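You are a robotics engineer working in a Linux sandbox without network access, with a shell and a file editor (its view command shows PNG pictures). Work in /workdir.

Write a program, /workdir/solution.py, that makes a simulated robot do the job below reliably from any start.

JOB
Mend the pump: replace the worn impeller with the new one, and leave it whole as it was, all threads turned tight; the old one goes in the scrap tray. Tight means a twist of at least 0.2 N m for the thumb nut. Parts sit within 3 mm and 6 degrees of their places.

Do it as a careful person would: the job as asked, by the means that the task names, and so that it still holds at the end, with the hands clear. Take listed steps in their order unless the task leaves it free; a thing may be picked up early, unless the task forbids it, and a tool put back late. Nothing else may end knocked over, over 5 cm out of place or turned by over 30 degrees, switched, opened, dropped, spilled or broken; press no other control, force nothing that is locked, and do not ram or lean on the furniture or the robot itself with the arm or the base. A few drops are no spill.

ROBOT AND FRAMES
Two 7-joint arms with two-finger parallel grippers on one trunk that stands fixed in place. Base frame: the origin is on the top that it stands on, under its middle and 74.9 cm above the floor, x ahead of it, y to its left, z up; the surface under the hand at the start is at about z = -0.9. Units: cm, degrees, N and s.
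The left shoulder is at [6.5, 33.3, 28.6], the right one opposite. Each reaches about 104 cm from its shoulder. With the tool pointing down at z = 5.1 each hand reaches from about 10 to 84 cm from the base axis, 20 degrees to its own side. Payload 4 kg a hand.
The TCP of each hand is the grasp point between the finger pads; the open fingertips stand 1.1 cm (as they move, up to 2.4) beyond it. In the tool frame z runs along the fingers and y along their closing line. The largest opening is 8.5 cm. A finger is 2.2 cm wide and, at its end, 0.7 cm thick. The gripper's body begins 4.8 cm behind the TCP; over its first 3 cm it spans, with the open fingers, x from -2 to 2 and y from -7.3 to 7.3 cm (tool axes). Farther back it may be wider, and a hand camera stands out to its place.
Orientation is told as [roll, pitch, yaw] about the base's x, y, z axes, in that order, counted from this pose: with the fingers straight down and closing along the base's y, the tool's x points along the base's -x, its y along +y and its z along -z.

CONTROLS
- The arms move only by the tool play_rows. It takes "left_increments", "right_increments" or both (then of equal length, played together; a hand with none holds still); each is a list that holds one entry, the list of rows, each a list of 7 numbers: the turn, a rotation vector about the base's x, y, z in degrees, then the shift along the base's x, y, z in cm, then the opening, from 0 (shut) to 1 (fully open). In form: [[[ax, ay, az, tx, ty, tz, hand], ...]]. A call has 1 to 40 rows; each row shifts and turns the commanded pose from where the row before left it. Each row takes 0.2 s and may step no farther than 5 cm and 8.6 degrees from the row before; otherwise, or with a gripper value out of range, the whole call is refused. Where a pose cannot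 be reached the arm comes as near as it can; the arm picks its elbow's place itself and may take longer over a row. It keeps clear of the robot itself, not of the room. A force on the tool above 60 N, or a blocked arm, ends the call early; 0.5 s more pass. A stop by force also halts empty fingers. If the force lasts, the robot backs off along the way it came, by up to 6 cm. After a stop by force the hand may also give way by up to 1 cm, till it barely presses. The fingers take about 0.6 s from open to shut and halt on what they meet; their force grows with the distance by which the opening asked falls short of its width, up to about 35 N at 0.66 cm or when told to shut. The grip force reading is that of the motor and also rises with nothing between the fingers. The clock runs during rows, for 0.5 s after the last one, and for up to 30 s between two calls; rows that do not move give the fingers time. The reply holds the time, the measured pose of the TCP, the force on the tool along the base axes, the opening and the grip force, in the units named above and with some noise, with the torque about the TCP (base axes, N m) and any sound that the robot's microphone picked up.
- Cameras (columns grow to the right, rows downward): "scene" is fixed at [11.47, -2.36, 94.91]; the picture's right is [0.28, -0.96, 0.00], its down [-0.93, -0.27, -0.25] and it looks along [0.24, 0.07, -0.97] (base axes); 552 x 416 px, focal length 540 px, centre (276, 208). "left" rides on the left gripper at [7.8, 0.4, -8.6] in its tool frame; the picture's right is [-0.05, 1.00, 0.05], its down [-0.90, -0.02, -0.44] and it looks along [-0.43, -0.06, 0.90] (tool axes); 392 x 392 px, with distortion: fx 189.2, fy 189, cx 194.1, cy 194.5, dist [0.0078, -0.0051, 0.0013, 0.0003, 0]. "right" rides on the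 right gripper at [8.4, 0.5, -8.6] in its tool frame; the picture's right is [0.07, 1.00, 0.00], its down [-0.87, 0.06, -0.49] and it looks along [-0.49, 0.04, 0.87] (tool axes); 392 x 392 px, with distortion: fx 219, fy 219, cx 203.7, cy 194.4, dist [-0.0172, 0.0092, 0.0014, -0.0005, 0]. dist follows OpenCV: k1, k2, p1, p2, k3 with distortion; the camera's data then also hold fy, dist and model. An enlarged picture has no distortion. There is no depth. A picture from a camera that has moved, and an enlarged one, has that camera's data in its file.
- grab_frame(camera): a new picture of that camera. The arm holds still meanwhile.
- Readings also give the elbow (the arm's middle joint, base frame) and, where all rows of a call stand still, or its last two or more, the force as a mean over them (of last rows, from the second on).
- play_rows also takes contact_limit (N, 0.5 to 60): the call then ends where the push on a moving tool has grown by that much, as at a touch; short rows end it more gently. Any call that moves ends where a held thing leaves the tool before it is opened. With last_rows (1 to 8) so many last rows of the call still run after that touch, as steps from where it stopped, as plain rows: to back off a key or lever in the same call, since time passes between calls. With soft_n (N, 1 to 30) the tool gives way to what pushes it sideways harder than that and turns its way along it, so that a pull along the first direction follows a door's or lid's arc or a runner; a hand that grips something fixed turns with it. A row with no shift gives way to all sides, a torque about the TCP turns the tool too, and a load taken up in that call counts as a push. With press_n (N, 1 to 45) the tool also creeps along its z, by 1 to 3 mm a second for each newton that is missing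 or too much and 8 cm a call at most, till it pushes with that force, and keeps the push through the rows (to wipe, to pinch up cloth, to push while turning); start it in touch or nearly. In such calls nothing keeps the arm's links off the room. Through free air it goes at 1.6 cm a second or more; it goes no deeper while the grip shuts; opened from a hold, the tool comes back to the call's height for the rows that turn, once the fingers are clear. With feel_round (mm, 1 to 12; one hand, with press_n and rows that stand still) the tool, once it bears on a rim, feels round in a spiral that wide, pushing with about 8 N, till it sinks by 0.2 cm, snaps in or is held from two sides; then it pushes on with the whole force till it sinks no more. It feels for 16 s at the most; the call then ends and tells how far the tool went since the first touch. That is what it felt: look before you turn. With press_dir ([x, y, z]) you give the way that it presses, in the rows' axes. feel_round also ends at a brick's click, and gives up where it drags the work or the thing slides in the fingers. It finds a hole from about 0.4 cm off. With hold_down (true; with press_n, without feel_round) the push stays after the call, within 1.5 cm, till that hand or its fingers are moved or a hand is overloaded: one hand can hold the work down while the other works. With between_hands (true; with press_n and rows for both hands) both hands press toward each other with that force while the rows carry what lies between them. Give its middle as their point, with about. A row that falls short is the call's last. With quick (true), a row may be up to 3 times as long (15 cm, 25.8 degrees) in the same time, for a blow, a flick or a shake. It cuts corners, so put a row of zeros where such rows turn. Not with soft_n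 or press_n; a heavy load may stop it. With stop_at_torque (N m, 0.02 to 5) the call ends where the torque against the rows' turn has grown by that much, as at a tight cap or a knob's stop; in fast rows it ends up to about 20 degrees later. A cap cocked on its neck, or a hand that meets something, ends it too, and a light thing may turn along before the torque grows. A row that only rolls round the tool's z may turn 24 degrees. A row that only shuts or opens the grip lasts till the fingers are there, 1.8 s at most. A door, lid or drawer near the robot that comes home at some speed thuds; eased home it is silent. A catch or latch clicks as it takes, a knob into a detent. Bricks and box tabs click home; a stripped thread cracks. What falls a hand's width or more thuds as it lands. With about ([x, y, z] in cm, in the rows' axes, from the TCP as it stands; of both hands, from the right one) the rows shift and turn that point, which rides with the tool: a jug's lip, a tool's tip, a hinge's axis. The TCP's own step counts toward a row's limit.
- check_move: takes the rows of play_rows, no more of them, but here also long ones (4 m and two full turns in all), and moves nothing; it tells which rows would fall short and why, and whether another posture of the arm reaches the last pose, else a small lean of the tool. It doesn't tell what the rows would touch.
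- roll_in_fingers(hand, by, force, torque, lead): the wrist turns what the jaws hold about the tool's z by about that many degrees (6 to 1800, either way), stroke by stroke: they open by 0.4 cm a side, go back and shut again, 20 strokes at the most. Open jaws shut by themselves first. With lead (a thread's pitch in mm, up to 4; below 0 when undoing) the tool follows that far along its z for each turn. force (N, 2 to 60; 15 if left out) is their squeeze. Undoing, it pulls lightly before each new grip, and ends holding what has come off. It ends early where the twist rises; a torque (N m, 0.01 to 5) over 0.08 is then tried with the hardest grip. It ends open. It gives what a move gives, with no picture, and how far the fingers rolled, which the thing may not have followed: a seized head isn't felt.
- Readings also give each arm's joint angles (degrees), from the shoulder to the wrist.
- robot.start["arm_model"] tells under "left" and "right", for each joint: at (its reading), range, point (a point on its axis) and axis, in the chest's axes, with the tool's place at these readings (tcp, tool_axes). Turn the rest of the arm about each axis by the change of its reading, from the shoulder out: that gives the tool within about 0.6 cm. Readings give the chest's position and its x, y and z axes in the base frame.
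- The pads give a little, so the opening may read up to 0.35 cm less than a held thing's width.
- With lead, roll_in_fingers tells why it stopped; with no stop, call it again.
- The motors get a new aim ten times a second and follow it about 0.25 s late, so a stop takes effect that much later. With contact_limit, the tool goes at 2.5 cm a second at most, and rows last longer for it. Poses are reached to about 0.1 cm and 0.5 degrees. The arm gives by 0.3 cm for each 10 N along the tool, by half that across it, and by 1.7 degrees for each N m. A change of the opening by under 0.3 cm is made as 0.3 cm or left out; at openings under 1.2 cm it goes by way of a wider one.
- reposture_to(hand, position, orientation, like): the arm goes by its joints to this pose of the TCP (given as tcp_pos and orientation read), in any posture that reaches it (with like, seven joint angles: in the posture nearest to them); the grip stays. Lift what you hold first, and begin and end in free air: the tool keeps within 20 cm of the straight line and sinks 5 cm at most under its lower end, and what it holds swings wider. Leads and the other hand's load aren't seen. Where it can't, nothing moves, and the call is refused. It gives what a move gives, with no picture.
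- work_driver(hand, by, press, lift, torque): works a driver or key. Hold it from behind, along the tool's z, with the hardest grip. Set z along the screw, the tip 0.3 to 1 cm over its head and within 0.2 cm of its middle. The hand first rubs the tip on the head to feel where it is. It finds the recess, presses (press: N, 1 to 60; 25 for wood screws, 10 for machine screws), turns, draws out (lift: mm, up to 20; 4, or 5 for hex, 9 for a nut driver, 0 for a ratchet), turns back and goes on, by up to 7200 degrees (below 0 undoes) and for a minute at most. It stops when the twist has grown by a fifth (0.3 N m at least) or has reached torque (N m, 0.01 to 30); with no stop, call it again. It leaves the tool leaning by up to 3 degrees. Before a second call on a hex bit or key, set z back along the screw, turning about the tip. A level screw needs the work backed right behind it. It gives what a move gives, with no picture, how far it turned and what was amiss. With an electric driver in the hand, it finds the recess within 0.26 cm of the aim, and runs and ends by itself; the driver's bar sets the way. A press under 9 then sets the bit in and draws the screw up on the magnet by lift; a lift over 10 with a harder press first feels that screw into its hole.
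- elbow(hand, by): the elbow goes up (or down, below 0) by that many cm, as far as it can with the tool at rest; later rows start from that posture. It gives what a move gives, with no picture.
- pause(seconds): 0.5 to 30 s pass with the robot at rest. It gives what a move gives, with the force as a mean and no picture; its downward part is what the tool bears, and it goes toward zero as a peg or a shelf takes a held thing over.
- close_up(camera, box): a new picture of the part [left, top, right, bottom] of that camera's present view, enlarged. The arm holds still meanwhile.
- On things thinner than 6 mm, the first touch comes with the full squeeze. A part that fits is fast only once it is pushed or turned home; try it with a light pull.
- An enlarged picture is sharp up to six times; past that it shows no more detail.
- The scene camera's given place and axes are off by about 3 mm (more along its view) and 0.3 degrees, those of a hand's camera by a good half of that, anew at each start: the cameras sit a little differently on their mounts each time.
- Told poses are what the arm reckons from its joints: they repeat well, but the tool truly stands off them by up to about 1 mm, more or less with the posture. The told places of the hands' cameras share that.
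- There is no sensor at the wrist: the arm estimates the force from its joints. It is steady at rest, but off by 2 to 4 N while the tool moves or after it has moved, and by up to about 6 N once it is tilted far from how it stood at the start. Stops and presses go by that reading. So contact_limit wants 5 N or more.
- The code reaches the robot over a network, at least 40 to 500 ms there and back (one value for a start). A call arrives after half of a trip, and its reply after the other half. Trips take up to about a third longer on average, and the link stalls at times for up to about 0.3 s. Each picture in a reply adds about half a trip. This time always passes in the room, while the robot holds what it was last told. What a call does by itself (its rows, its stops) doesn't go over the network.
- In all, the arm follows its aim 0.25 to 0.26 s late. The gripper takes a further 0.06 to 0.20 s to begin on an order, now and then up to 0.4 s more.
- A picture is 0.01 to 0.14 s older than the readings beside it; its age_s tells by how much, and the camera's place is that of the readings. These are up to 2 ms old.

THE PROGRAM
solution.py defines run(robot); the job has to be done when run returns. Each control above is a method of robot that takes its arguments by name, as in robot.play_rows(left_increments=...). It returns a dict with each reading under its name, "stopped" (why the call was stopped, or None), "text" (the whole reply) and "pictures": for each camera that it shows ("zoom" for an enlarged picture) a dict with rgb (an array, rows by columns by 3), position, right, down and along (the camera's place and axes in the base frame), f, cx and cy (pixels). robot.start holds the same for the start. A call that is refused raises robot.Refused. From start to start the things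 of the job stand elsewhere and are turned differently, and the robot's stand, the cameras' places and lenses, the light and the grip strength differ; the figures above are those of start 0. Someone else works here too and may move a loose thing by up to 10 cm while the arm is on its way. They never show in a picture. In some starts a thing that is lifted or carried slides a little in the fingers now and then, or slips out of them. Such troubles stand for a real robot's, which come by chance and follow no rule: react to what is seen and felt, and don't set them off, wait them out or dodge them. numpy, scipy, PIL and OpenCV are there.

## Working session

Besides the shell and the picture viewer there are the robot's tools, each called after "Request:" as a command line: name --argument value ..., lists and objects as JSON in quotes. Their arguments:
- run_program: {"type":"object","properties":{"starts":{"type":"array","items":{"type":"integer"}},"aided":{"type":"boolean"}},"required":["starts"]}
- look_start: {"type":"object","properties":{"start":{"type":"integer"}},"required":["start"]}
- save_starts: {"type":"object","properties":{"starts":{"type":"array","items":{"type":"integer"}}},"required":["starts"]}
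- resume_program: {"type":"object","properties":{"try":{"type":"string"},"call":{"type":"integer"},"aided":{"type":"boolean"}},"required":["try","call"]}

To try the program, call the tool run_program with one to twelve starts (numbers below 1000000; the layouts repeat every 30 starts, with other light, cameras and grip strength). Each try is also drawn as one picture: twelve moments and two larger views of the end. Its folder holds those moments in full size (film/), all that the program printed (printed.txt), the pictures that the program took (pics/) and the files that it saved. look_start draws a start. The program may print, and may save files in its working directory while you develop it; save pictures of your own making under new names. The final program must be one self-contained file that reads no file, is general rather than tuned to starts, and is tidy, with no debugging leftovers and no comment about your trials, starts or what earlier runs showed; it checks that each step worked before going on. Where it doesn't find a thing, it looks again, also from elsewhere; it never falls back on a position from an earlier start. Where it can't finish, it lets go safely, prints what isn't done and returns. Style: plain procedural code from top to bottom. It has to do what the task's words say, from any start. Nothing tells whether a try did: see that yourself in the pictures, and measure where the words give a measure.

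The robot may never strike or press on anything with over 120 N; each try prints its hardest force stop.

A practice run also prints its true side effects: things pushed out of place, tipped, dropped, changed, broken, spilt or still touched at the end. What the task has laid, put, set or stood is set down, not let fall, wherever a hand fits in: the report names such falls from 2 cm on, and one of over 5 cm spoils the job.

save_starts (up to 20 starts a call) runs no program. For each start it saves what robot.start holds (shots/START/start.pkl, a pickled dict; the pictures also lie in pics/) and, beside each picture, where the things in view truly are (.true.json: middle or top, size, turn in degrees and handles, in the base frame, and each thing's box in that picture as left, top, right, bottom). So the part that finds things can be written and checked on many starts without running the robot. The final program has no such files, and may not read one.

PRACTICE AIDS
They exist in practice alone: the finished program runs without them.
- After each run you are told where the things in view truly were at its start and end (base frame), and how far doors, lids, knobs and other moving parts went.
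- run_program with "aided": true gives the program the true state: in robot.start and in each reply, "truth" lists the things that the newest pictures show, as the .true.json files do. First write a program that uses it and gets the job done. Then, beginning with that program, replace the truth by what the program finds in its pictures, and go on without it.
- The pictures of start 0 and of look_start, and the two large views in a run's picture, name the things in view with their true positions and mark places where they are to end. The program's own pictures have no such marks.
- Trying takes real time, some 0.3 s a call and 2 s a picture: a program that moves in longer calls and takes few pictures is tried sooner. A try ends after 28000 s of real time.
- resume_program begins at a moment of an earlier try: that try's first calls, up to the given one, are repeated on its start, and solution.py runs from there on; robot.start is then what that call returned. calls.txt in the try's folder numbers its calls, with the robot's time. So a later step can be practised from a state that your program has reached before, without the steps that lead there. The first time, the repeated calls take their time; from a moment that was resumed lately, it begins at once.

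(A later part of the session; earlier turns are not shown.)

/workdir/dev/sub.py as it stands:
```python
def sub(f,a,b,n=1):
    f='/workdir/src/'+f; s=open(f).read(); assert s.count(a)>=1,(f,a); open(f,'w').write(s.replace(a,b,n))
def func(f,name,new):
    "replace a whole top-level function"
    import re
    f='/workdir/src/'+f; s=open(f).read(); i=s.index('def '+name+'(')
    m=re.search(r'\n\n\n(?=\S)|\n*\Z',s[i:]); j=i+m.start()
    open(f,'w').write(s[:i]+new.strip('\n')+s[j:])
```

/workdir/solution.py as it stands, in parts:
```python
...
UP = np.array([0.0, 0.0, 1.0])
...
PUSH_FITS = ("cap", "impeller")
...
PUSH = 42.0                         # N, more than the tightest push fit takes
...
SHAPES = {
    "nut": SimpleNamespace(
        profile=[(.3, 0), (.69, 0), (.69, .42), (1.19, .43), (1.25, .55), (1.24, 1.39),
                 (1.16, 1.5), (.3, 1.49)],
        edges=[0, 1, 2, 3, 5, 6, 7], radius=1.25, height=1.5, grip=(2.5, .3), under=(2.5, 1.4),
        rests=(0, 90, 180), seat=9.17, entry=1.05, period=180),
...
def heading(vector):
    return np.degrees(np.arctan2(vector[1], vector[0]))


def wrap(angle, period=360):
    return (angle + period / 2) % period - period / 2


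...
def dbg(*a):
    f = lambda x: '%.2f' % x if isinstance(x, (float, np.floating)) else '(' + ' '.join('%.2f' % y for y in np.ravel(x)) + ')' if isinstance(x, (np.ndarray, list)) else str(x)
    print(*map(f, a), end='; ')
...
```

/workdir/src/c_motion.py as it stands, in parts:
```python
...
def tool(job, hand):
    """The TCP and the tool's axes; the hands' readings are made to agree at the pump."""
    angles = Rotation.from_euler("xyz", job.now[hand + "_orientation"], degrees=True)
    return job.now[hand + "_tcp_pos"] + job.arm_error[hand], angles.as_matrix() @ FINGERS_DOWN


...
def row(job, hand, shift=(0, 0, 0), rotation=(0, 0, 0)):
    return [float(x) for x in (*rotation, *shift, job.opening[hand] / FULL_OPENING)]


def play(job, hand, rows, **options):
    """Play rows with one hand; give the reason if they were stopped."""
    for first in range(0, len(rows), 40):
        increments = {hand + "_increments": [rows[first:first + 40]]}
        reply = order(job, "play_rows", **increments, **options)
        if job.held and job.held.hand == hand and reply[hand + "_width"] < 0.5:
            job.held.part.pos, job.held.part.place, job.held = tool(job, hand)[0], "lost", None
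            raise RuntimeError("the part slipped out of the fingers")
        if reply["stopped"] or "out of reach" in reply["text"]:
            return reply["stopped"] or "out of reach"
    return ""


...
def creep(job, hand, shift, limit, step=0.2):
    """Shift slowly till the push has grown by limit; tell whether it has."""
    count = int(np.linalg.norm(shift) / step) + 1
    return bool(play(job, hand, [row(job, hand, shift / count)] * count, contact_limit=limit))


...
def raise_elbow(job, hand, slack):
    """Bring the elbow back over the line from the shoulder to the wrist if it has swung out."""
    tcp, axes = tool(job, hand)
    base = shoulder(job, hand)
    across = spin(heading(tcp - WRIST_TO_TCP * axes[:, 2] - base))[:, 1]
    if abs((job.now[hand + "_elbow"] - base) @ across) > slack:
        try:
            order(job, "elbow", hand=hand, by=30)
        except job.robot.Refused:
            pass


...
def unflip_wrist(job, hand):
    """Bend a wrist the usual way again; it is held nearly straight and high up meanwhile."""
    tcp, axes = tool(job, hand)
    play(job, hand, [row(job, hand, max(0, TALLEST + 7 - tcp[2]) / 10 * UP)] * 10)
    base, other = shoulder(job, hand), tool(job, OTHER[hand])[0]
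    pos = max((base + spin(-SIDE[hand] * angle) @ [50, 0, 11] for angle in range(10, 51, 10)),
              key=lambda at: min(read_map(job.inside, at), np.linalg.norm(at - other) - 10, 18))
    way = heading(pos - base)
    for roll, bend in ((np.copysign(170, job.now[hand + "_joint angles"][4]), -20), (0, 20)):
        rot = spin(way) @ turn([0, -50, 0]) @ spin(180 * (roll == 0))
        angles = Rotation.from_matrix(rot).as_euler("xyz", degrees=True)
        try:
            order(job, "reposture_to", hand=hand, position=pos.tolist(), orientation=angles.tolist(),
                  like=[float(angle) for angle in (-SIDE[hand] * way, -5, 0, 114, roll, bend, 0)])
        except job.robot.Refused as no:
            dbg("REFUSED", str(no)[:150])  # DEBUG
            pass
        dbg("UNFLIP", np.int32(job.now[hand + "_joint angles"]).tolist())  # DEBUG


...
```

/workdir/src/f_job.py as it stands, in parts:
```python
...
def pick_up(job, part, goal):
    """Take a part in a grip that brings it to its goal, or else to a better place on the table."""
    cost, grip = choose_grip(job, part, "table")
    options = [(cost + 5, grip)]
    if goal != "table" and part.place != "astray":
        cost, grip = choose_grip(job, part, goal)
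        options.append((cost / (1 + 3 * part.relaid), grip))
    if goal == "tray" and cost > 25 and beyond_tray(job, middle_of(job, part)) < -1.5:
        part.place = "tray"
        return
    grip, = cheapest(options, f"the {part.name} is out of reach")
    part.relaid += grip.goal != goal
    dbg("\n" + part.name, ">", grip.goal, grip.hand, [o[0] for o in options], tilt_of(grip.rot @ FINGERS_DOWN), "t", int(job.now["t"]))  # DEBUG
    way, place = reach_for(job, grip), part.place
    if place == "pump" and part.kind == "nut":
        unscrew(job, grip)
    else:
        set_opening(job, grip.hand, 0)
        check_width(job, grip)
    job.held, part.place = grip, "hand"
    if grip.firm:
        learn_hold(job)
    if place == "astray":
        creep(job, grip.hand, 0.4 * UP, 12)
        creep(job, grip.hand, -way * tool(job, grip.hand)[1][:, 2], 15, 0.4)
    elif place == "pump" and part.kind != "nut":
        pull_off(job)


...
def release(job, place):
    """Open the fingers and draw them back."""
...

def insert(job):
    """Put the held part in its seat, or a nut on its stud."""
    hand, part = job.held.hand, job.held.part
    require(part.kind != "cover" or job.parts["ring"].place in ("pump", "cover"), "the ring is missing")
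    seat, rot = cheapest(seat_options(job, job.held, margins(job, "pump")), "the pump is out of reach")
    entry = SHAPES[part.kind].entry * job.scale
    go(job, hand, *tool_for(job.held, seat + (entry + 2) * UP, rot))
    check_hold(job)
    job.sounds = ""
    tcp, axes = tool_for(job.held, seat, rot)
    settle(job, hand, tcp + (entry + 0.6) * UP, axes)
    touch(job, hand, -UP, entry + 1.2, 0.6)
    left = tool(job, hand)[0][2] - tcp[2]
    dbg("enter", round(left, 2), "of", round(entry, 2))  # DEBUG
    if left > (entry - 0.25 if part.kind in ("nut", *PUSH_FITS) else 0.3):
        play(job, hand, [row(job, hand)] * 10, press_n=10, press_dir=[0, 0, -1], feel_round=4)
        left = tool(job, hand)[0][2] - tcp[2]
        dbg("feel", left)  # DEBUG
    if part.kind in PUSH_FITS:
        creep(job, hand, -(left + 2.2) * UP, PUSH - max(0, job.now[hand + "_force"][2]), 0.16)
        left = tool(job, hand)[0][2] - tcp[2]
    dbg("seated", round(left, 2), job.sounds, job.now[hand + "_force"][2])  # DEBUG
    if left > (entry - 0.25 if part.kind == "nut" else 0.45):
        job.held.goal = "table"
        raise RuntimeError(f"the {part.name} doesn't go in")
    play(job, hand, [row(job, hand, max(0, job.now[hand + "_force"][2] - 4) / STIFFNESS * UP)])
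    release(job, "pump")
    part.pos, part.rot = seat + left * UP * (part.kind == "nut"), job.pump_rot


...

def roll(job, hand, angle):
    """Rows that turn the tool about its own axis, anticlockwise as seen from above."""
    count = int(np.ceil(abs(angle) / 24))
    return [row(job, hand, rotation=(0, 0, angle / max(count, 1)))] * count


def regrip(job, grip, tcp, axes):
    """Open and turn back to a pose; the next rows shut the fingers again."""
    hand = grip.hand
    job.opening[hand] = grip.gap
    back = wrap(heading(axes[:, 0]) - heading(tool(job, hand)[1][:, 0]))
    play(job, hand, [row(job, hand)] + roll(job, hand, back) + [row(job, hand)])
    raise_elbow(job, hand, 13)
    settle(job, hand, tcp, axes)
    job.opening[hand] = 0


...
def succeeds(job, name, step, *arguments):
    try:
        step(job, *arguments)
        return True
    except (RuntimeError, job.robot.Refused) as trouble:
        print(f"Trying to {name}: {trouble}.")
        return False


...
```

Request:
run_program --starts '[210,211,214,218,222,223,224,227,232,233,237,238]'

```text
start 210: the program ran to its end; ended at 1292 s after 715 calls; force stops 0; side effects: none; picture: runs/036_start210/film.png
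truly, at the start (base frame, cm): impeller middle [37.4, 15.0, 0.2], turned 132.0 degrees; inlet ring middle [33.1, 5.8, 7.9], turned -98.0 degrees; pump cover middle [33.1, 5.8, 10.6], turned -98.0 degrees; thumb nut middle [34.0, 12.1, 9.1], turned -164.0 degrees; thumb nut middle [32.2, -0.5, 9.1], turned -168.0 degrees; scrap top [38.2, -11.3, -0.5], turned 29.0 degrees; laundry detergent middle [36.9, 39.3, 13.4], turned -154.0 degrees; leaflet middle [64.8, 5.7, 11.5], turned -81.0 degrees; scrap tray middle [38.2, -11.3, 0.5], turned 29.0 degrees; linen spray can middle [53.9, -27.0, 8.9], turned -127.0 degrees
truly, at the end (base frame, cm): impeller middle [33.1, 5.8, 7.0], turned 22.0 degrees; inlet ring middle [33.1, 5.9, 7.9], turned -98.0 degrees; pump cover middle [33.1, 5.9, 10.6], turned -98.0 degrees; retaining cap middle [33.1, 5.8, 8.9], turned -100.0 degrees; thumb nut middle [34.0, 12.1, 9.0], turned -132.0 degrees; thumb nut middle [32.2, -0.5, 9.0], turned -105.0 degrees; worn impeller middle [38.3, -11.1, 0.6], turned -180.0 degrees; scrap top [38.2, -11.3, -0.5], turned 29.0 degrees; laundry detergent middle [36.9, 39.3, 13.4], turned -154.0 degrees; scrap tray middle [38.2, -11.3, 0.5], turned 29.0 degrees; linen spray can middle [53.9, -27.0, 8.9], turned -127.0 degrees; leaflet middle [64.8, 5.7, 11.5], turned -81.0 degrees
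The pump is mended.

start 211: the program ran to its end; ended at 1530 s after 883 calls; force stops 0; side effects: none; picture: runs/036_start211/film.png
truly, at the start (base frame, cm): impeller middle [6.6, 14.9, 0.7], turned 154.0 degrees; inlet ring middle [20.1, 3.9, 8.5], turned -60.0 degrees; pump cover middle [20.1, 3.9, 11.2], turned -60.0 degrees; thumb nut middle [16.9, 9.4, 9.6], turned -147.0 degrees; thumb nut middle [23.4, -1.7, 9.7], turned 120.0 degrees; scrap top [21.2, -18.8, 0.0], turned -47.0 degrees; leaflet middle [45.5, 9.9, 12.0], turned -73.0 degrees; hair mousse can middle [33.7, 42.4, 9.0], turned 18.0 degrees; scrap tray middle [21.2, -18.8, 1.0], turned -47.0 degrees; silk wash bottle middle [34.2, -42.3, 11.0], turned -126.0 degrees; laundry detergent middle [66.6, -27.4, 13.9], turned -163.0 degrees
truly, at the end (base frame, cm): impeller middle [20.1, 3.9, 7.5], turned -121.0 degrees; inlet ring middle [20.1, 3.8, 8.5], turned -60.0 degrees; pump cover middle [20.2, 3.8, 11.2], turned -60.0 degrees; retaining cap middle [20.1, 3.9, 9.5], turned -60.0 degrees; thumb nut middle [16.9, 9.4, 9.6], turned 83.0 degrees; thumb nut middle [23.4, -1.7, 9.6], turned -100.0 degrees; worn impeller middle [21.3, -18.7, 1.1], turned -120.0 degrees; scrap top [21.2, -18.8, 0.0], turned -47.0 degrees; scrap tray middle [21.2, -18.8, 1.0], turned -47.0 degrees; hair mousse can middle [33.7, 42.4, 9.0], turned 18.0 degrees; leaflet middle [45.5, 9.9, 12.0], turned -73.0 degrees
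The pump is mended.

start 214: the program ran to its end; ended at 1498 s after 845 calls; force stops 0; side effects: none; picture: runs/036_start214/film.png
truly, at the start (base frame, cm): impeller middle [49.4, -6.9, 0.7], turned 96.0 degrees; inlet ring middle [56.7, 9.2, 9.2], turned 13.0 degrees; pump cover middle [56.7, 9.2, 12.1], turned 13.0 degrees; thumb nut middle [50.0, 7.7, 10.4], turned 13.0 degrees; thumb nut middle [63.5, 10.7, 10.5], turned -179.0 degrees; scrap top [71.4, 12.2, -0.1], turned 0.0 degrees; leaflet middle [41.7, 30.6, 12.3], turned 33.0 degrees
truly, at the end (base frame, cm): inlet ring middle [56.8, 9.1, 9.2], turned 9.0 degrees; pump cover middle [56.8, 9.2, 12.1], turned 13.0 degrees; retaining cap middle [56.7, 9.2, 10.2], turned 12.0 degrees; thumb nut middle [50.0, 7.7, 10.4], turned -43.0 degrees; thumb nut middle [63.5, 10.7, 10.4], turned 13.0 degrees; worn impeller middle [71.9, 12.3, 1.1], turned 90.0 degrees; scrap top [71.6, 12.1, -0.1], turned 0.0 degrees; scrap tray middle [71.6, 12.1, 0.9], turned 0.0 degrees; leaflet middle [41.7, 30.6, 12.3], turned 33.0 degrees
Trying to fit the new impeller: the new impeller doesn't go in.
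The pump is mended.

start 218: the program ran to its end; ended at 1180 s after 714 calls; force stops 0; side effects: none; picture: runs/036_start218/film.png
truly, at the start (base frame, cm): impeller middle [25.9, 13.3, 1.0], turned -100.0 degrees; inlet ring middle [30.5, -1.9, 9.2], turned -99.0 degrees; pump cover middle [30.5, -1.9, 12.1], turned -99.0 degrees; retaining cap middle [30.5, -1.9, 10.2], turned -99.0 degrees; thumb nut middle [31.6, 4.8, 10.5], turned 127.0 degrees; thumb nut middle [29.4, -8.6, 10.5], turned 33.0 degrees; worn impeller middle [30.5, -1.9, 8.1], turned -99.0 degrees; scrap top [34.3, -19.6, 0.2], turned -88.0 degrees; leaflet middle [58.2, -15.3, 13.0], turned -107.0 degrees; bathroom spray middle [40.4, 25.8, 13.2], turned -97.0 degrees; scrap tray middle [34.3, -19.6, 1.4], turned -88.0 degrees
truly, at the end (base frame, cm): impeller middle [30.5, -1.9, 8.2], turned -159.0 degrees; inlet ring middle [30.5, -1.9, 9.2], turned -99.0 degrees; pump cover middle [30.5, -2.0, 12.1], turned -99.0 degrees; retaining cap middle [30.5, -1.9, 10.2], turned -100.0 degrees; thumb nut middle [31.6, 4.8, 10.3], turned -127.0 degrees; thumb nut middle [29.4, -8.6, 10.3], turned -101.0 degrees; worn impeller middle [34.5, -20.1, 1.4], turned -61.0 degrees; scrap top [34.3, -19.6, 0.2], turned -88.0 degrees; scrap tray middle [34.3, -19.6, 1.4], turned -88.0 degrees; leaflet middle [58.2, -15.3, 13.0], turned -107.0 degrees; bathroom spray middle [40.4, 25.8, 13.2], turned -97.0 degrees
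The pump is mended.

start 222: the program ran to its end; ended at 1665 s after 856 calls; force stops 0; side effects: none; picture: runs/036_start222/film.png
truly, at the start (base frame, cm): impeller middle [14.1, 20.8, 1.1], turned 133.0 degrees; inlet ring middle [25.7, 2.5, 9.3], turned -82.0 degrees; pump cover middle [25.7, 2.5, 12.1], turned -82.0 degrees; thumb nut middle [24.8, 9.2, 10.5], turned 176.0 degrees; thumb nut middle [26.6, -4.1, 10.4], turned -82.0 degrees; scrap top [23.3, -13.5, 0.3], turned 166.0 degrees; silk wash bottle middle [36.1, 19.0, 11.3], turned -68.0 degrees; leaflet middle [58.5, -4.7, 12.2], turned -63.0 degrees; scrap tray middle [23.3, -13.5, 1.5], turned 166.0 degrees; laundry detergent middle [51.8, -42.1, 14.2], turned 166.0 degrees
truly, at the end (base frame, cm): impeller middle [25.7, 2.6, 8.2], turned 98.0 degrees; inlet ring middle [25.7, 2.6, 9.3], turned -82.0 degrees; pump cover middle [25.6, 2.6, 12.1], turned -82.0 degrees; retaining cap middle [25.7, 2.5, 10.3], turned -83.0 degrees; thumb nut middle [24.8, 9.2, 10.4], turned -149.0 degrees; thumb nut middle [26.6, -4.1, 10.4], turned -103.0 degrees; worn impeller middle [23.4, -13.4, 1.5], turned -89.0 degrees; scrap top [23.3, -13.5, 0.3], turned 166.0 degrees; scrap tray middle [23.3, -13.5, 1.5], turned 166.0 degrees; silk wash bottle middle [36.1, 19.0, 11.3], turned -68.0 degrees
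The pump is mended.

start 223: the program ran to its end; ended at 1360 s after 758 calls; force stops 0; side effects: none; picture: runs/036_start223/film.png
truly, at the start (base frame, cm): impeller middle [28.3, 31.4, 0.9], turned 115.0 degrees; inlet ring middle [31.8, 1.6, 8.9], turned -99.0 degrees; pump cover middle [31.8, 1.6, 11.7], turned -99.0 degrees; thumb nut middle [32.9, 8.2, 10.1], turned 27.0 degrees; thumb nut middle [30.8, -4.9, 10.0], turned -99.0 degrees; leaflet middle [59.3, -8.3, 13.9], turned -111.0 degrees; scrap tray middle [22.7, -27.0, 1.1], turned -94.0 degrees
truly, at the end (base frame, cm): impeller middle [31.8, 1.6, 7.9], turned -159.0 degrees; inlet ring middle [31.9, 1.6, 8.9], turned -99.0 degrees; pump cover middle [31.8, 1.6, 11.7], turned -99.0 degrees; retaining cap middle [31.8, 1.6, 9.9], turned -97.0 degrees; thumb nut middle [32.9, 8.2, 10.0], turned -161.0 degrees; thumb nut middle [30.8, -4.9, 10.0], turned -148.0 degrees; worn impeller middle [22.3, -26.9, 1.2], turned -114.0 degrees; scrap top [22.7, -27.0, 0.1], turned -94.0 degrees; scrap tray middle [22.7, -27.0, 1.1], turned -94.0 degrees; leaflet middle [59.3, -8.3, 13.9], turned -111.0 degrees
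The pump is mended.

start 224: the program ran to its end; ended at 1552 s after 850 calls; force stops 0; side effects: none; picture: runs/036_start224/film.png
truly, at the start (base frame, cm): impeller middle [13.0, 17.8, 0.8], turned -12.0 degrees; inlet ring middle [24.5, 1.2, 9.5], turned -98.0 degrees; pump cover middle [24.5, 1.2, 12.5], turned -98.0 degrees; thumb nut middle [25.5, 8.3, 10.7], turned -98.0 degrees; thumb nut middle [23.5, -5.9, 10.7], turned 131.0 degrees; leaflet middle [48.4, -4.1, 12.5], turned -107.0 degrees; small spray bottle middle [55.8, -45.8, 10.8], turned 139.0 degrees
truly, at the end (base frame, cm): impeller middle [24.5, 1.2, 8.4], turned 82.0 degrees; inlet ring middle [24.5, 1.2, 9.5], turned -98.0 degrees; pump cover middle [24.5, 1.2, 12.5], turned -98.0 degrees; retaining cap middle [24.5, 1.2, 10.6], turned -78.0 degrees; thumb nut middle [25.5, 8.3, 10.7], turned -28.0 degrees; thumb nut middle [23.5, -5.9, 10.7], turned -7.0 degrees; worn impeller middle [13.7, -20.7, 1.2], turned 151.0 degrees; scrap top [13.3, -20.4, 0.0], turned -80.0 degrees; scrap tray middle [13.3, -20.4, 1.2], turned -80.0 degrees; leaflet middle [48.4, -4.1, 12.5], turned -107.0 degrees
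Trying to fit the first nut: the fingers didn't get the first nut.
The pump is mended.

start 227: the program ran to its end; ended at 1411 s after 789 calls; force stops 0; side effects: none; picture: runs/036_start227/film.png
truly, at the start (base frame, cm): impeller middle [25.3, -3.9, 0.9], turned -35.0 degrees; inlet ring middle [35.3, -0.4, 9.0], turned -95.0 degrees; pump cover middle [35.3, -0.4, 11.9], turned -95.0 degrees; thumb nut middle [35.9, 6.2, 10.3], turned 6.0 degrees; thumb nut middle [34.7, -7.1, 10.1], turned -95.0 degrees; scrap top [36.9, -28.2, 0.1], turned -119.0 degrees; hair mousse can middle [46.7, 23.8, 9.2], turned 62.0 degrees; scrap tray middle [36.9, -28.2, 1.3], turned -119.0 degrees; small spray bottle middle [66.7, 29.6, 10.9], turned -107.0 degrees; leaflet middle [65.7, -7.0, 12.7], turned -88.0 degrees; travel wash tube middle [39.4, -49.8, 6.7], turned -152.0 degrees
truly, at the end (base frame, cm): impeller middle [35.3, -0.4, 8.0], turned -35.0 degrees; inlet ring middle [35.3, -0.4, 9.0], turned -95.0 degrees; pump cover middle [35.3, -0.4, 11.9], turned -95.0 degrees; thumb nut middle [35.9, 6.2, 10.1], turned -123.0 degrees; thumb nut middle [34.7, -7.1, 10.1], turned -68.0 degrees; worn impeller middle [36.8, -28.1, 1.3], turned 180.0 degrees; scrap top [36.9, -28.2, 0.1], turned -119.0 degrees; scrap tray middle [36.9, -28.2, 1.3], turned -119.0 degrees; travel wash tube middle [39.4, -49.8, 6.7], turned -152.0 degrees; leaflet middle [65.7, -7.0, 12.7], turned -88.0 degrees
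The pump is mended.

start 232: the program ran to its end; ended at 1523 s after 919 calls; force stops 0; side effects: none; picture: runs/036_start232/film.png
truly, at the start (base frame, cm): impeller middle [31.7, 17.4, 1.1], turned 146.0 degrees; inlet ring middle [26.7, 4.1, 9.8], turned -83.0 degrees; pump cover middle [26.7, 4.1, 12.8], turned -83.0 degrees; retaining cap middle [26.7, 4.1, 10.9], turned -83.0 degrees; thumb nut middle [25.8, 11.2, 11.0], turned -83.0 degrees; thumb nut middle [27.5, -3.0, 11.0], turned -83.0 degrees; worn impeller middle [26.7, 4.1, 8.7], turned -83.0 degrees; scrap top [25.5, -14.5, 0.3], turned 170.0 degrees; scrap tray middle [25.5, -14.5, 1.5], turned 170.0 degrees; leaflet middle [55.1, 11.8, 12.6], turned -78.0 degrees
truly, at the end (base frame, cm): impeller middle [26.7, 4.1, 8.7], turned -143.0 degrees; inlet ring middle [26.6, 4.1, 9.8], turned -83.0 degrees; pump cover middle [26.7, 4.1, 12.8], turned -84.0 degrees; retaining cap middle [26.7, 4.1, 10.9], turned -82.0 degrees; thumb nut middle [25.8, 11.2, 11.0], turned -83.0 degrees; thumb nut middle [27.5, -3.0, 11.0], turned 26.0 degrees; worn impeller middle [25.4, -14.6, 1.5], turned -120.0 degrees; scrap top [25.5, -14.5, 0.3], turned 170.0 degrees; scrap tray middle [25.5, -14.5, 1.5], turned 170.0 degrees
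Trying to take off the first nut: the part slipped out of the fingers.
Trying to fit the first nut: the fingers didn't get the first nut.
The pump is mended.

start 233: the program ran to its end; ended at 1434 s after 802 calls; force stops 0; side effects: none; picture: runs/036_start233/film.png
truly, at the start (base frame, cm): impeller middle [39.4, 22.0, 0.9], turned -75.0 degrees; inlet ring middle [36.5, 0.4, 9.0], turned -100.0 degrees; pump cover middle [36.5, 0.4, 11.8], turned -100.0 degrees; retaining cap middle [36.5, 0.4, 10.0], turned -100.0 degrees; thumb nut middle [37.7, 7.0, 10.2], turned 91.0 degrees; thumb nut middle [35.4, -6.2, 10.3], turned -19.0 degrees; worn impeller middle [36.5, 0.4, 8.0], turned -100.0 degrees; scrap top [18.6, -5.6, 0.1], turned -162.0 degrees; heel balm tube middle [35.6, -18.9, 6.7], turned -108.0 degrees; leaflet middle [60.8, -2.3, 14.0], turned -103.0 degrees; washing powder box middle [57.0, 40.4, 11.4], turned -44.0 degrees
truly, at the end (base frame, cm): impeller middle [36.6, 0.4, 8.0], turned 140.0 degrees; inlet ring middle [36.6, 0.4, 9.0], turned -100.0 degrees; pump cover middle [36.6, 0.4, 11.8], turned -100.0 degrees; thumb nut middle [37.7, 7.0, 10.1], turned -147.0 degrees; thumb nut middle [35.4, -6.2, 10.1], turned -147.0 degrees; worn impeller middle [18.8, -5.7, 1.3], turned -150.0 degrees; scrap top [18.6, -5.6, 0.1], turned -162.0 degrees; heel balm tube middle [35.6, -18.9, 6.7], turned -108.0 degrees; scrap tray middle [18.6, -5.6, 1.2], turned -162.0 degrees
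The pump is mended.

start 237: the program ran to its end; ended at 1537 s after 852 calls; force stops 0; side effects: none; picture: runs/036_start237/film.png
truly, at the start (base frame, cm): impeller middle [44.9, 1.7, 0.9], turned 150.0 degrees; inlet ring middle [61.7, 5.4, 9.1], turned 3.0 degrees; pump cover middle [61.7, 5.4, 12.0], turned 3.0 degrees; thumb nut middle [54.9, 5.0, 10.2], turned 3.0 degrees; thumb nut middle [68.5, 5.8, 10.3], turned -27.0 degrees; scrap top [96.0, -4.3, 0.1], turned 4.0 degrees
truly, at the end (base frame, cm): impeller middle [61.7, 5.4, 8.0], turned -176.0 degrees; inlet ring middle [61.7, 5.3, 9.1], turned 4.0 degrees; pump cover middle [61.6, 5.4, 12.0], turned 3.0 degrees; thumb nut middle [54.9, 5.0, 10.2], turned 31.0 degrees; thumb nut middle [68.5, 5.8, 10.2], turned -33.0 degrees; worn impeller middle [98.2, -3.8, 1.3], turned 1.0 degrees; scrap top [96.0, -4.3, 0.1], turned 4.0 degrees; bathroom spray middle [91.9, 17.5, 13.2], turned -48.0 degrees; leaflet middle [58.9, 30.6, 12.4], turned 7.0 degrees; scrap tray middle [96.0, -4.3, 1.2], turned 4.0 degrees
The pump is mended.

start 238: the program ran to its end; ended at 1258 s after 805 calls; force stops 0; side effects: none; picture: runs/036_start238/film.png
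truly, at the start (base frame, cm): impeller middle [63.7, -4.6, 0.3], turned 98.0 degrees; inlet ring middle [47.5, -5.6, 8.1], turned 167.0 degrees; pump cover middle [47.5, -5.6, 10.9], turned 167.0 degrees; thumb nut middle [53.7, -7.0, 9.2], turned 167.0 degrees; thumb nut middle [41.2, -4.2, 9.3], turned 119.0 degrees; scrap top [16.7, 7.4, -0.4], turned 138.0 degrees; leaflet middle [42.2, -30.7, 13.3], turned -175.0 degrees; bathroom spray middle [56.8, 18.0, 12.7], turned 89.0 degrees; scrap tray middle [16.7, 7.4, 0.8], turned 138.0 degrees
truly, at the end (base frame, cm): impeller middle [47.5, -5.6, 7.2], turned 107.0 degrees; inlet ring middle [47.5, -5.5, 8.1], turned 167.0 degrees; pump cover middle [47.5, -5.6, 10.9], turned 167.0 degrees; thumb nut middle [53.7, -7.0, 9.2], turned 125.0 degrees; thumb nut middle [41.2, -4.2, 9.2], turned -103.0 degrees; worn impeller middle [16.3, 7.3, 0.8], turned 150.0 degrees; scrap top [16.7, 7.4, -0.4], turned 138.0 degrees; scrap tray middle [16.7, 7.4, 0.8], turned 138.0 degrees; leaflet middle [42.2, -30.7, 13.3], turned -175.0 degrees
The pump is mended.
```

```bash
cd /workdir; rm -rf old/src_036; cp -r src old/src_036
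grep -h "^new impeller" runs/036_start*/log.txt | sed 's/ t [0-9]*;.*enter/ enter/' | cut -c1-170; echo; for k in 211 224 232 238; do grep -h "nut > pump" runs/036_start$k/log.txt | sed 's/.*enter/enter/; s/the twist at/T/g' | cut -c1-260; done; grep -c "LEANT\|SHORT\|UNFLIP" runs/036_start*/log.txt | tr '\n' ' '
```

```text
new impeller > pump left (8.70 3.70) 0.00 enter 2.76 of 3.17; seated 0.13  4.50; top 0.08; look pump (-0.02 -0.01) 0.78; 
new impeller > pump right (9.77 5.56) 0.00 enter 3.08 of 3.18; feel 2.50; seated 0.16  -0.20; top 0.06; look pump (0.01 0.05) 0.65; 
new impeller > pump left (5.05 0.05) 0.00 enter 3.34 of 3.45; feel 2.90; seated 2.66  1.90; Trying to fit the new impeller: the new impeller doesn't go in.
new impeller > pump left (5.46 0.46) 0.00 enter 3.28 of 3.45; feel 2.90; seated 0.09  2.40; top 0.02; look pump (-0.02 0.01) 0.58; 
new impeller > pump right (5.27 0.27) 0.00 enter 2.90 of 3.37; seated 0.13  1.70; top 0.06; look pump (-0.04 -0.04) 0.81; 
new impeller > pump right (8.63 5.01) 0.00 enter 2.69 of 3.34; seated 0.11  0.70; top -0.03; look pump (-0.01 0.02) 0.86; 
new impeller > pump right (5.89 2.24) 0.00 enter 2.75 of 3.29; seated 0.03  0.90; top 0.06; look pump (-0.01 0.01) 0.82; 
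new impeller > pump right (6.90 3.77) 0.00 enter 3.39 of 3.54; feel 2.89; seated 0.16  1.00; top 0.04; look pump (-0.02 0.06) 0.72; 
new impeller > pump right (7.75 2.75) 0.00 enter 2.65 of 3.34; seated 0.16  2.50; top 0.02; look pump (-0.01 0.04) 0.86; 
new impeller > pump left (7.29 2.29) 0.00 enter 3.05 of 3.53; seated 0.03  1.70; top 0.02; look pump (0.03 -0.01) 0.70; 
new impeller > pump left (5.34 0.38) 0.00 enter 3.14 of 3.32; feel 2.77; seated 0.09  3.00; top -0.01; look pump (0.06 0.01) 0.92; 
new impeller > pump right (5.03 0.26) 0.00 enter 2.72 of 3.37; seated 0.07  29.50; top -0.03; look pump (0.01 0.00) 0.80; 
new impeller > pump right (5.02 0.02) 0.00 enter 2.85 of 3.19; seated 0.10  0.10; top 0.05; look pump (0.02 0.05) 0.80; 

enter 0.69 of 1.06; seated 0.69  -0.50; look pump (-0.05 0.05) 0.93; .!tighten None 96.00; ELB r 23>4; .!tighten None 96.00; ELB r 22>5; .!tighten None 96.00; ELB r 21>1; !tighten None 96.00; ELB r 20>5; !tighten None 96.00; ELB r 23>7; .!tighten None 96.00; E
enter 0.74 of 1.06; seated 0.74  -1.00; look pump (-0.01 0.09) 1.00; ELB r 15>5; ..!tighten None 96.00; ELB r 24>4; .....!tighten None 96.00; ELB r 24>5; ....!tighten None 96.00; ELB r 22>4; !tighten None 96.00; ELB r 21>7; ..........!tighten T 27.00; tighten 
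enter 0.63 of 1.18; seated 0.63  -2.20; look pump (-0.02 0.01) 0.97; ELB r 15>5; ......................!tighten T 10.00; tighten T 0.00; top -0.03; look pump (-0.01 -0.01) 0.88; 
first nut > pump right (5.08 0.13) 0.00 t 1231; look table (-0.02 0.01) 1.05; Trying to fit the first nut: the fingers didn't get the first nut.
enter 1.31 of 1.18; feel 0.63; seated 0.63  12.30; look pump (-0.01 0.04) 1.07; ELB r 16>6; ......................!tighten T 16.00; tighten T 1.00; top -0.02; look pump (0.02 0.01) 0.92; look tray (-0.06 0.03) 0.99; The pump is mended.
enter 0.72 of 1.18; seated 0.72  1.80; look pump (-0.01 0.06) 0.90; ELB r 15>3; .............ELB r 14>4; .........!tighten T 10.00; tighten T 1.00; top -0.01; look pump (0.01 0.03) 0.82; 
first nut > pump right (5.07 0.19) 0.00 t 1245; look table (-0.01 -0.04) 1.04; Trying to fit the first nut: the fingers didn't get the first nut.
enter 0.60 of 1.18; seated 0.60  2.50; look pump (0.01 -0.04) 0.97; ......................!tighten T 1.00; tighten T 1.00; top -0.01; look pump (-0.00 -0.04) 0.84; look tray (-0.04 0.01) 1.04; The pump is mended.
enter 1.12 of 1.06; feel 0.45; seated 0.45  0.30; look pump (-0.07 -0.04) 0.89; .....................!tighten T 11.00; tighten T 0.00; top -0.00; look pump (-0.03 -0.03) 0.80; 
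enter 1.06 of 1.06; feel 0.39; seated 0.39  0.60; look pump (-0.12 0.03) 0.96; ELB l -14>-6; ....................!tighten T 27.00; ELB l -15>0; tighten T 1.00; top 0.01; look pump (-0.01 -0.01) 0.85; look tray (0.06 0.07) 0.94; The pump is mended.
runs/036_start210/log.txt:0 runs/036_start211/log.txt:0 runs/036_start214/log.txt:0 runs/036_start218/log.txt:0 runs/036_start222/log.txt:0 runs/036_start223/log.txt:0 runs/036_start224/log.txt:0 runs/036_start227/log.txt:0 runs/036_start232/log.txt:2 runs/036_start233/log.txt:0 runs/036_start237/log.txt:0 runs/036_start238/log.txt:0 
```

```bash
cd /workdir; cat > /tmp/e.py <<'E'
import sys; sys.path.insert(0,'dev')
from sub import *
func('f_job.py','pull_off','''def wiggle(job, rise, limit):
    """Raise or sink the held part till the push has grown by limit; an impeller is twisted to and fro."""
    step, twist = (0.08, 8) if job.held.part.kind == "impeller" else (0.16, 0)
    rows = [row(job, job.held.hand, np.copysign(step, rise) * UP, sign * twist * UP)
            for sign in (1, 1, -1, -1, -1, -1, 1, 1)]
    count = int(np.ceil(abs(rise) / (step * len(rows))))
    return play(job, job.held.hand, rows * count, contact_limit=limit)


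def pull_off(job):
    """Draw the held part straight up out of the pump."""
    hand, part = job.held.hand, job.held.part
    top = tool(job, hand)[0][2] + SHAPES[part.kind].entry * job.scale + 2
    for _ in range(3):
        stopped = wiggle(job, top - tool(job, hand)[0][2], 50 if part.kind in PUSH_FITS else 40)
        if tool(job, hand)[0][2] > top - 0.5:
            return
        if stopped and tool(job, hand)[0][2] < top - 2:
            break
    release(job, "pump")
    raise RuntimeError(f"the {part.name} doesn't come off")
''')
sub('f_job.py','''        creep(job, hand, -(left + 2.2) * UP, PUSH - max(0, job.now[hand + "_force"][2]), 0.16)
        left = tool(job, hand)[0][2] - tcp[2]
''','''        creep(job, hand, -(left + 2.2) * UP, spare_push(job, hand), 0.16)
        left = tool(job, hand)[0][2] - tcp[2]
    if part.kind == "impeller" and 0.3 < left < entry - 0.4:
        dbg("wiggle", left, job.now[hand + "_force"], job.now["stopped"])  # DEBUG
        wiggle(job, -(left + 2.2), spare_push(job, hand))
        play(job, hand, roll_to(job, hand, axes) + [row(job, hand)], contact_limit=20)
        left = tool(job, hand)[0][2] - tcp[2]
''')
sub('f_job.py','''def insert(job):''','''def spare_push(job, hand):
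    """How much harder the hand may press down than it does."""
    return float(np.clip(PUSH - job.now[hand + "_force"][2], 8, PUSH))


def insert(job):''')
sub('f_job.py','''def roll(job, hand, angle):
    """Rows that turn the tool about its own axis, anticlockwise as seen from above."""
    count = int(np.ceil(abs(angle) / 24))
    return [row(job, hand, rotation=(0, 0, angle / max(count, 1)))] * count


''','')
sub('f_job.py','''    back = wrap(heading(axes[:, 0]) - heading(tool(job, hand)[1][:, 0]))
    play(job, hand, [row(job, hand)] + roll(job, hand, back) + [row(job, hand)])
''','''    play(job, hand, [row(job, hand)] + roll_to(job, hand, axes) + [row(job, hand)])
''')
sub('c_motion.py','''def play(job, hand, rows, **options):''','''def roll(job, hand, angle, step=24):
    """Rows that turn the tool about its own axis, anticlockwise as seen from above."""
    count = int(np.ceil(abs(angle) / step))
    return [row(job, hand, rotation=(0, 0, angle / max(count, 1)))] * count


def roll_to(job, hand, axes, step=24):
    return roll(job, hand, wrap(heading(axes[:, 0]) - heading(tool(job, hand)[1][:, 0])), step)


def play(job, hand, rows, **options):''')
sub('f_job.py','roll_to(job, hand, axes) + [row(job, hand)], contact_limit=20)','roll_to(job, hand, axes, 8) + [row(job, hand)])')
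sub('c_motion.py','''        except job.robot.Refused as no:
            dbg("REFUSED", str(no)[:150])  # DEBUG
            pass
''','''        except job.robot.Refused:
            continue
''')
sub('f_job.py','''    except (RuntimeError, job.robot.Refused) as trouble:''','''    except (RuntimeError, ValueError, IndexError, cv2.error, job.robot.Refused) as trouble:''')
E
python3 /tmp/e.py
cat > dev/final.sh <<'E'
cd /workdir; cat src/[a-f]_*.py | grep -v '# DEBUG' > solution.py; python3 -c "import solution"
E
sh dev/final.sh; wc -l solution.py; awk 'length>105{print FILENAME":"FNR": "length": "$0}' solution.py; grep -n "roll\b" solution.py | cut -c1-110; grep -n "dbg\|print(" solution.py | cut -c1-120
```

```text
1811 solution.py
solution.py:753: 106:             tubes.append((part.stud, np.array([[(-r, 0), (r, z)] for r, z in corners]) + (0, shape.seat)))
solution.py:843: 106:     section = np.array([(1.1, gap / 2, -4.8), (1.1, gap / 2, 0), (1.1, width / 2 + .2, tip_length(width)),
solution.py:972: 108:     for at, radius, height in ((job.pump, 9.5 * job.scale, 27), (job.tray.pos, 10, 16), (new.pos, 4.5, 14)):
solution.py:976: 113:     for at, radius in [(job.pump, 7.5 * job.scale), ([0, 0], 10)] + [(shoulder(job, hand), 12) for hand in SIDE]:
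solution.py:996: 107:                           axes @ spin(roll + more)) for more in range(-40, 41, 20)], "no view of the pump")
solution.py:1064: 109:     guess = sweep([view], kind, job.scale, [(pos + x * axes[:, 0], rot) for x in np.arange(-8, 9) / 7], 0)[0]
solution.py:1103: 107:         options.append((cost + 5 * (hand not in job.measured) + job.random.random(), hand, pos, axes, way))
solution.py:1112: 106:     rots = [spin(yaw) @ turn([tilt, 0, 0]) for tilt, step in steps.items() for yaw in range(0, 360, step)]
solution.py:1173: 109:             option[0] + (option[1] != job.hand) + 0.3 * np.linalg.norm(option[3] - tool(job, option[1])[1])))
solution.py:1198: 106:             new = all(np.linalg.norm(at - was) > 1 or seen.score > score + 0.1 for was, score in examined)
solution.py:1257: 106:     leans = [np.zeros(3)] + [spin(side) @ [lean, 0, 0] for lean in (22, 42) for side in range(0, 360, 45)]
solution.py:1469: 106:     """Raise or sink the held part till the push has grown by limit; an impeller is twisted to and fro."""
solution.py:1725: 109:     if part.place == "pump" and not ((part.kind != "nut" or screw_down(job, part)) and sits_home(job, part)):
solution.py:1796: 107:     steps += [(f"take off the {name}", take_off, (job.parts[name],)) for name in outer + ["worn impeller"]]
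411:def roll(job, hand, angle, step=24):
418:    return roll(job, hand, wrap(heading(axes[:, 0]) - heading(tool(job, hand)[1][:, 0])), step)
569:    roll, bend = job.now[hand + "_joint angles"][4:6]
570:    return abs(roll) > 75 and bend < -20 or abs(roll) > 150
581:    for roll, bend in ((np.copysign(170, job.now[hand + "_joint angles"][4]), -20), (0, 20)):
582:        rot = spin(way) @ turn([0, -50, 0]) @ spin(180 * (roll == 0))
586:                  like=[float(angle) for angle in (-SIDE[hand] * way, -5, 0, 114, roll, bend, 0)])
883:        return max(pose_cost(job, hand, pos, axes @ spin(roll), opening, zones)
884:                   for roll in np.linspace(-swing, swing, 5))
994:    for pos, roll in ((high, 0), (top + 4 * UP, 100), (top + 4 * UP, -100), (top + 4 * UP, 0)):
995:        way, = cheapest([(pose_cost(job, hand, pos, axes @ spin(roll + more), 6, zones) + abs(more) / 40,
996:                          axes @ spin(roll + more)) for more in range(-40, 41, 20)], "no view of the pump"
1426:        for side, roll in product(SIDE, (0, 180)):
1427:            avoid(job, side, tcp, axes @ spin(roll), 1.5, 12)
1652:        play(job, hand, rest + roll(job, hand, STROKE) + [row(job, hand, 0.3 * UP)] + rest)
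1676:            rows = [row(job, hand), row(job, hand, -0.15 * UP), *roll(job, hand, -STROKE)]
760:def footprint(job, part):
799:    things += [(part.name, footprint(job, part), 2 * (middle_of(job, part)[2] - job.pump[2]))
1768:        print(f"Trying to {name}: {trouble}.")
1806:            print("Not done:", "; ".join(later[0] for later in steps[number:]) + ".")
1810:        print("The pump is mended.")
```

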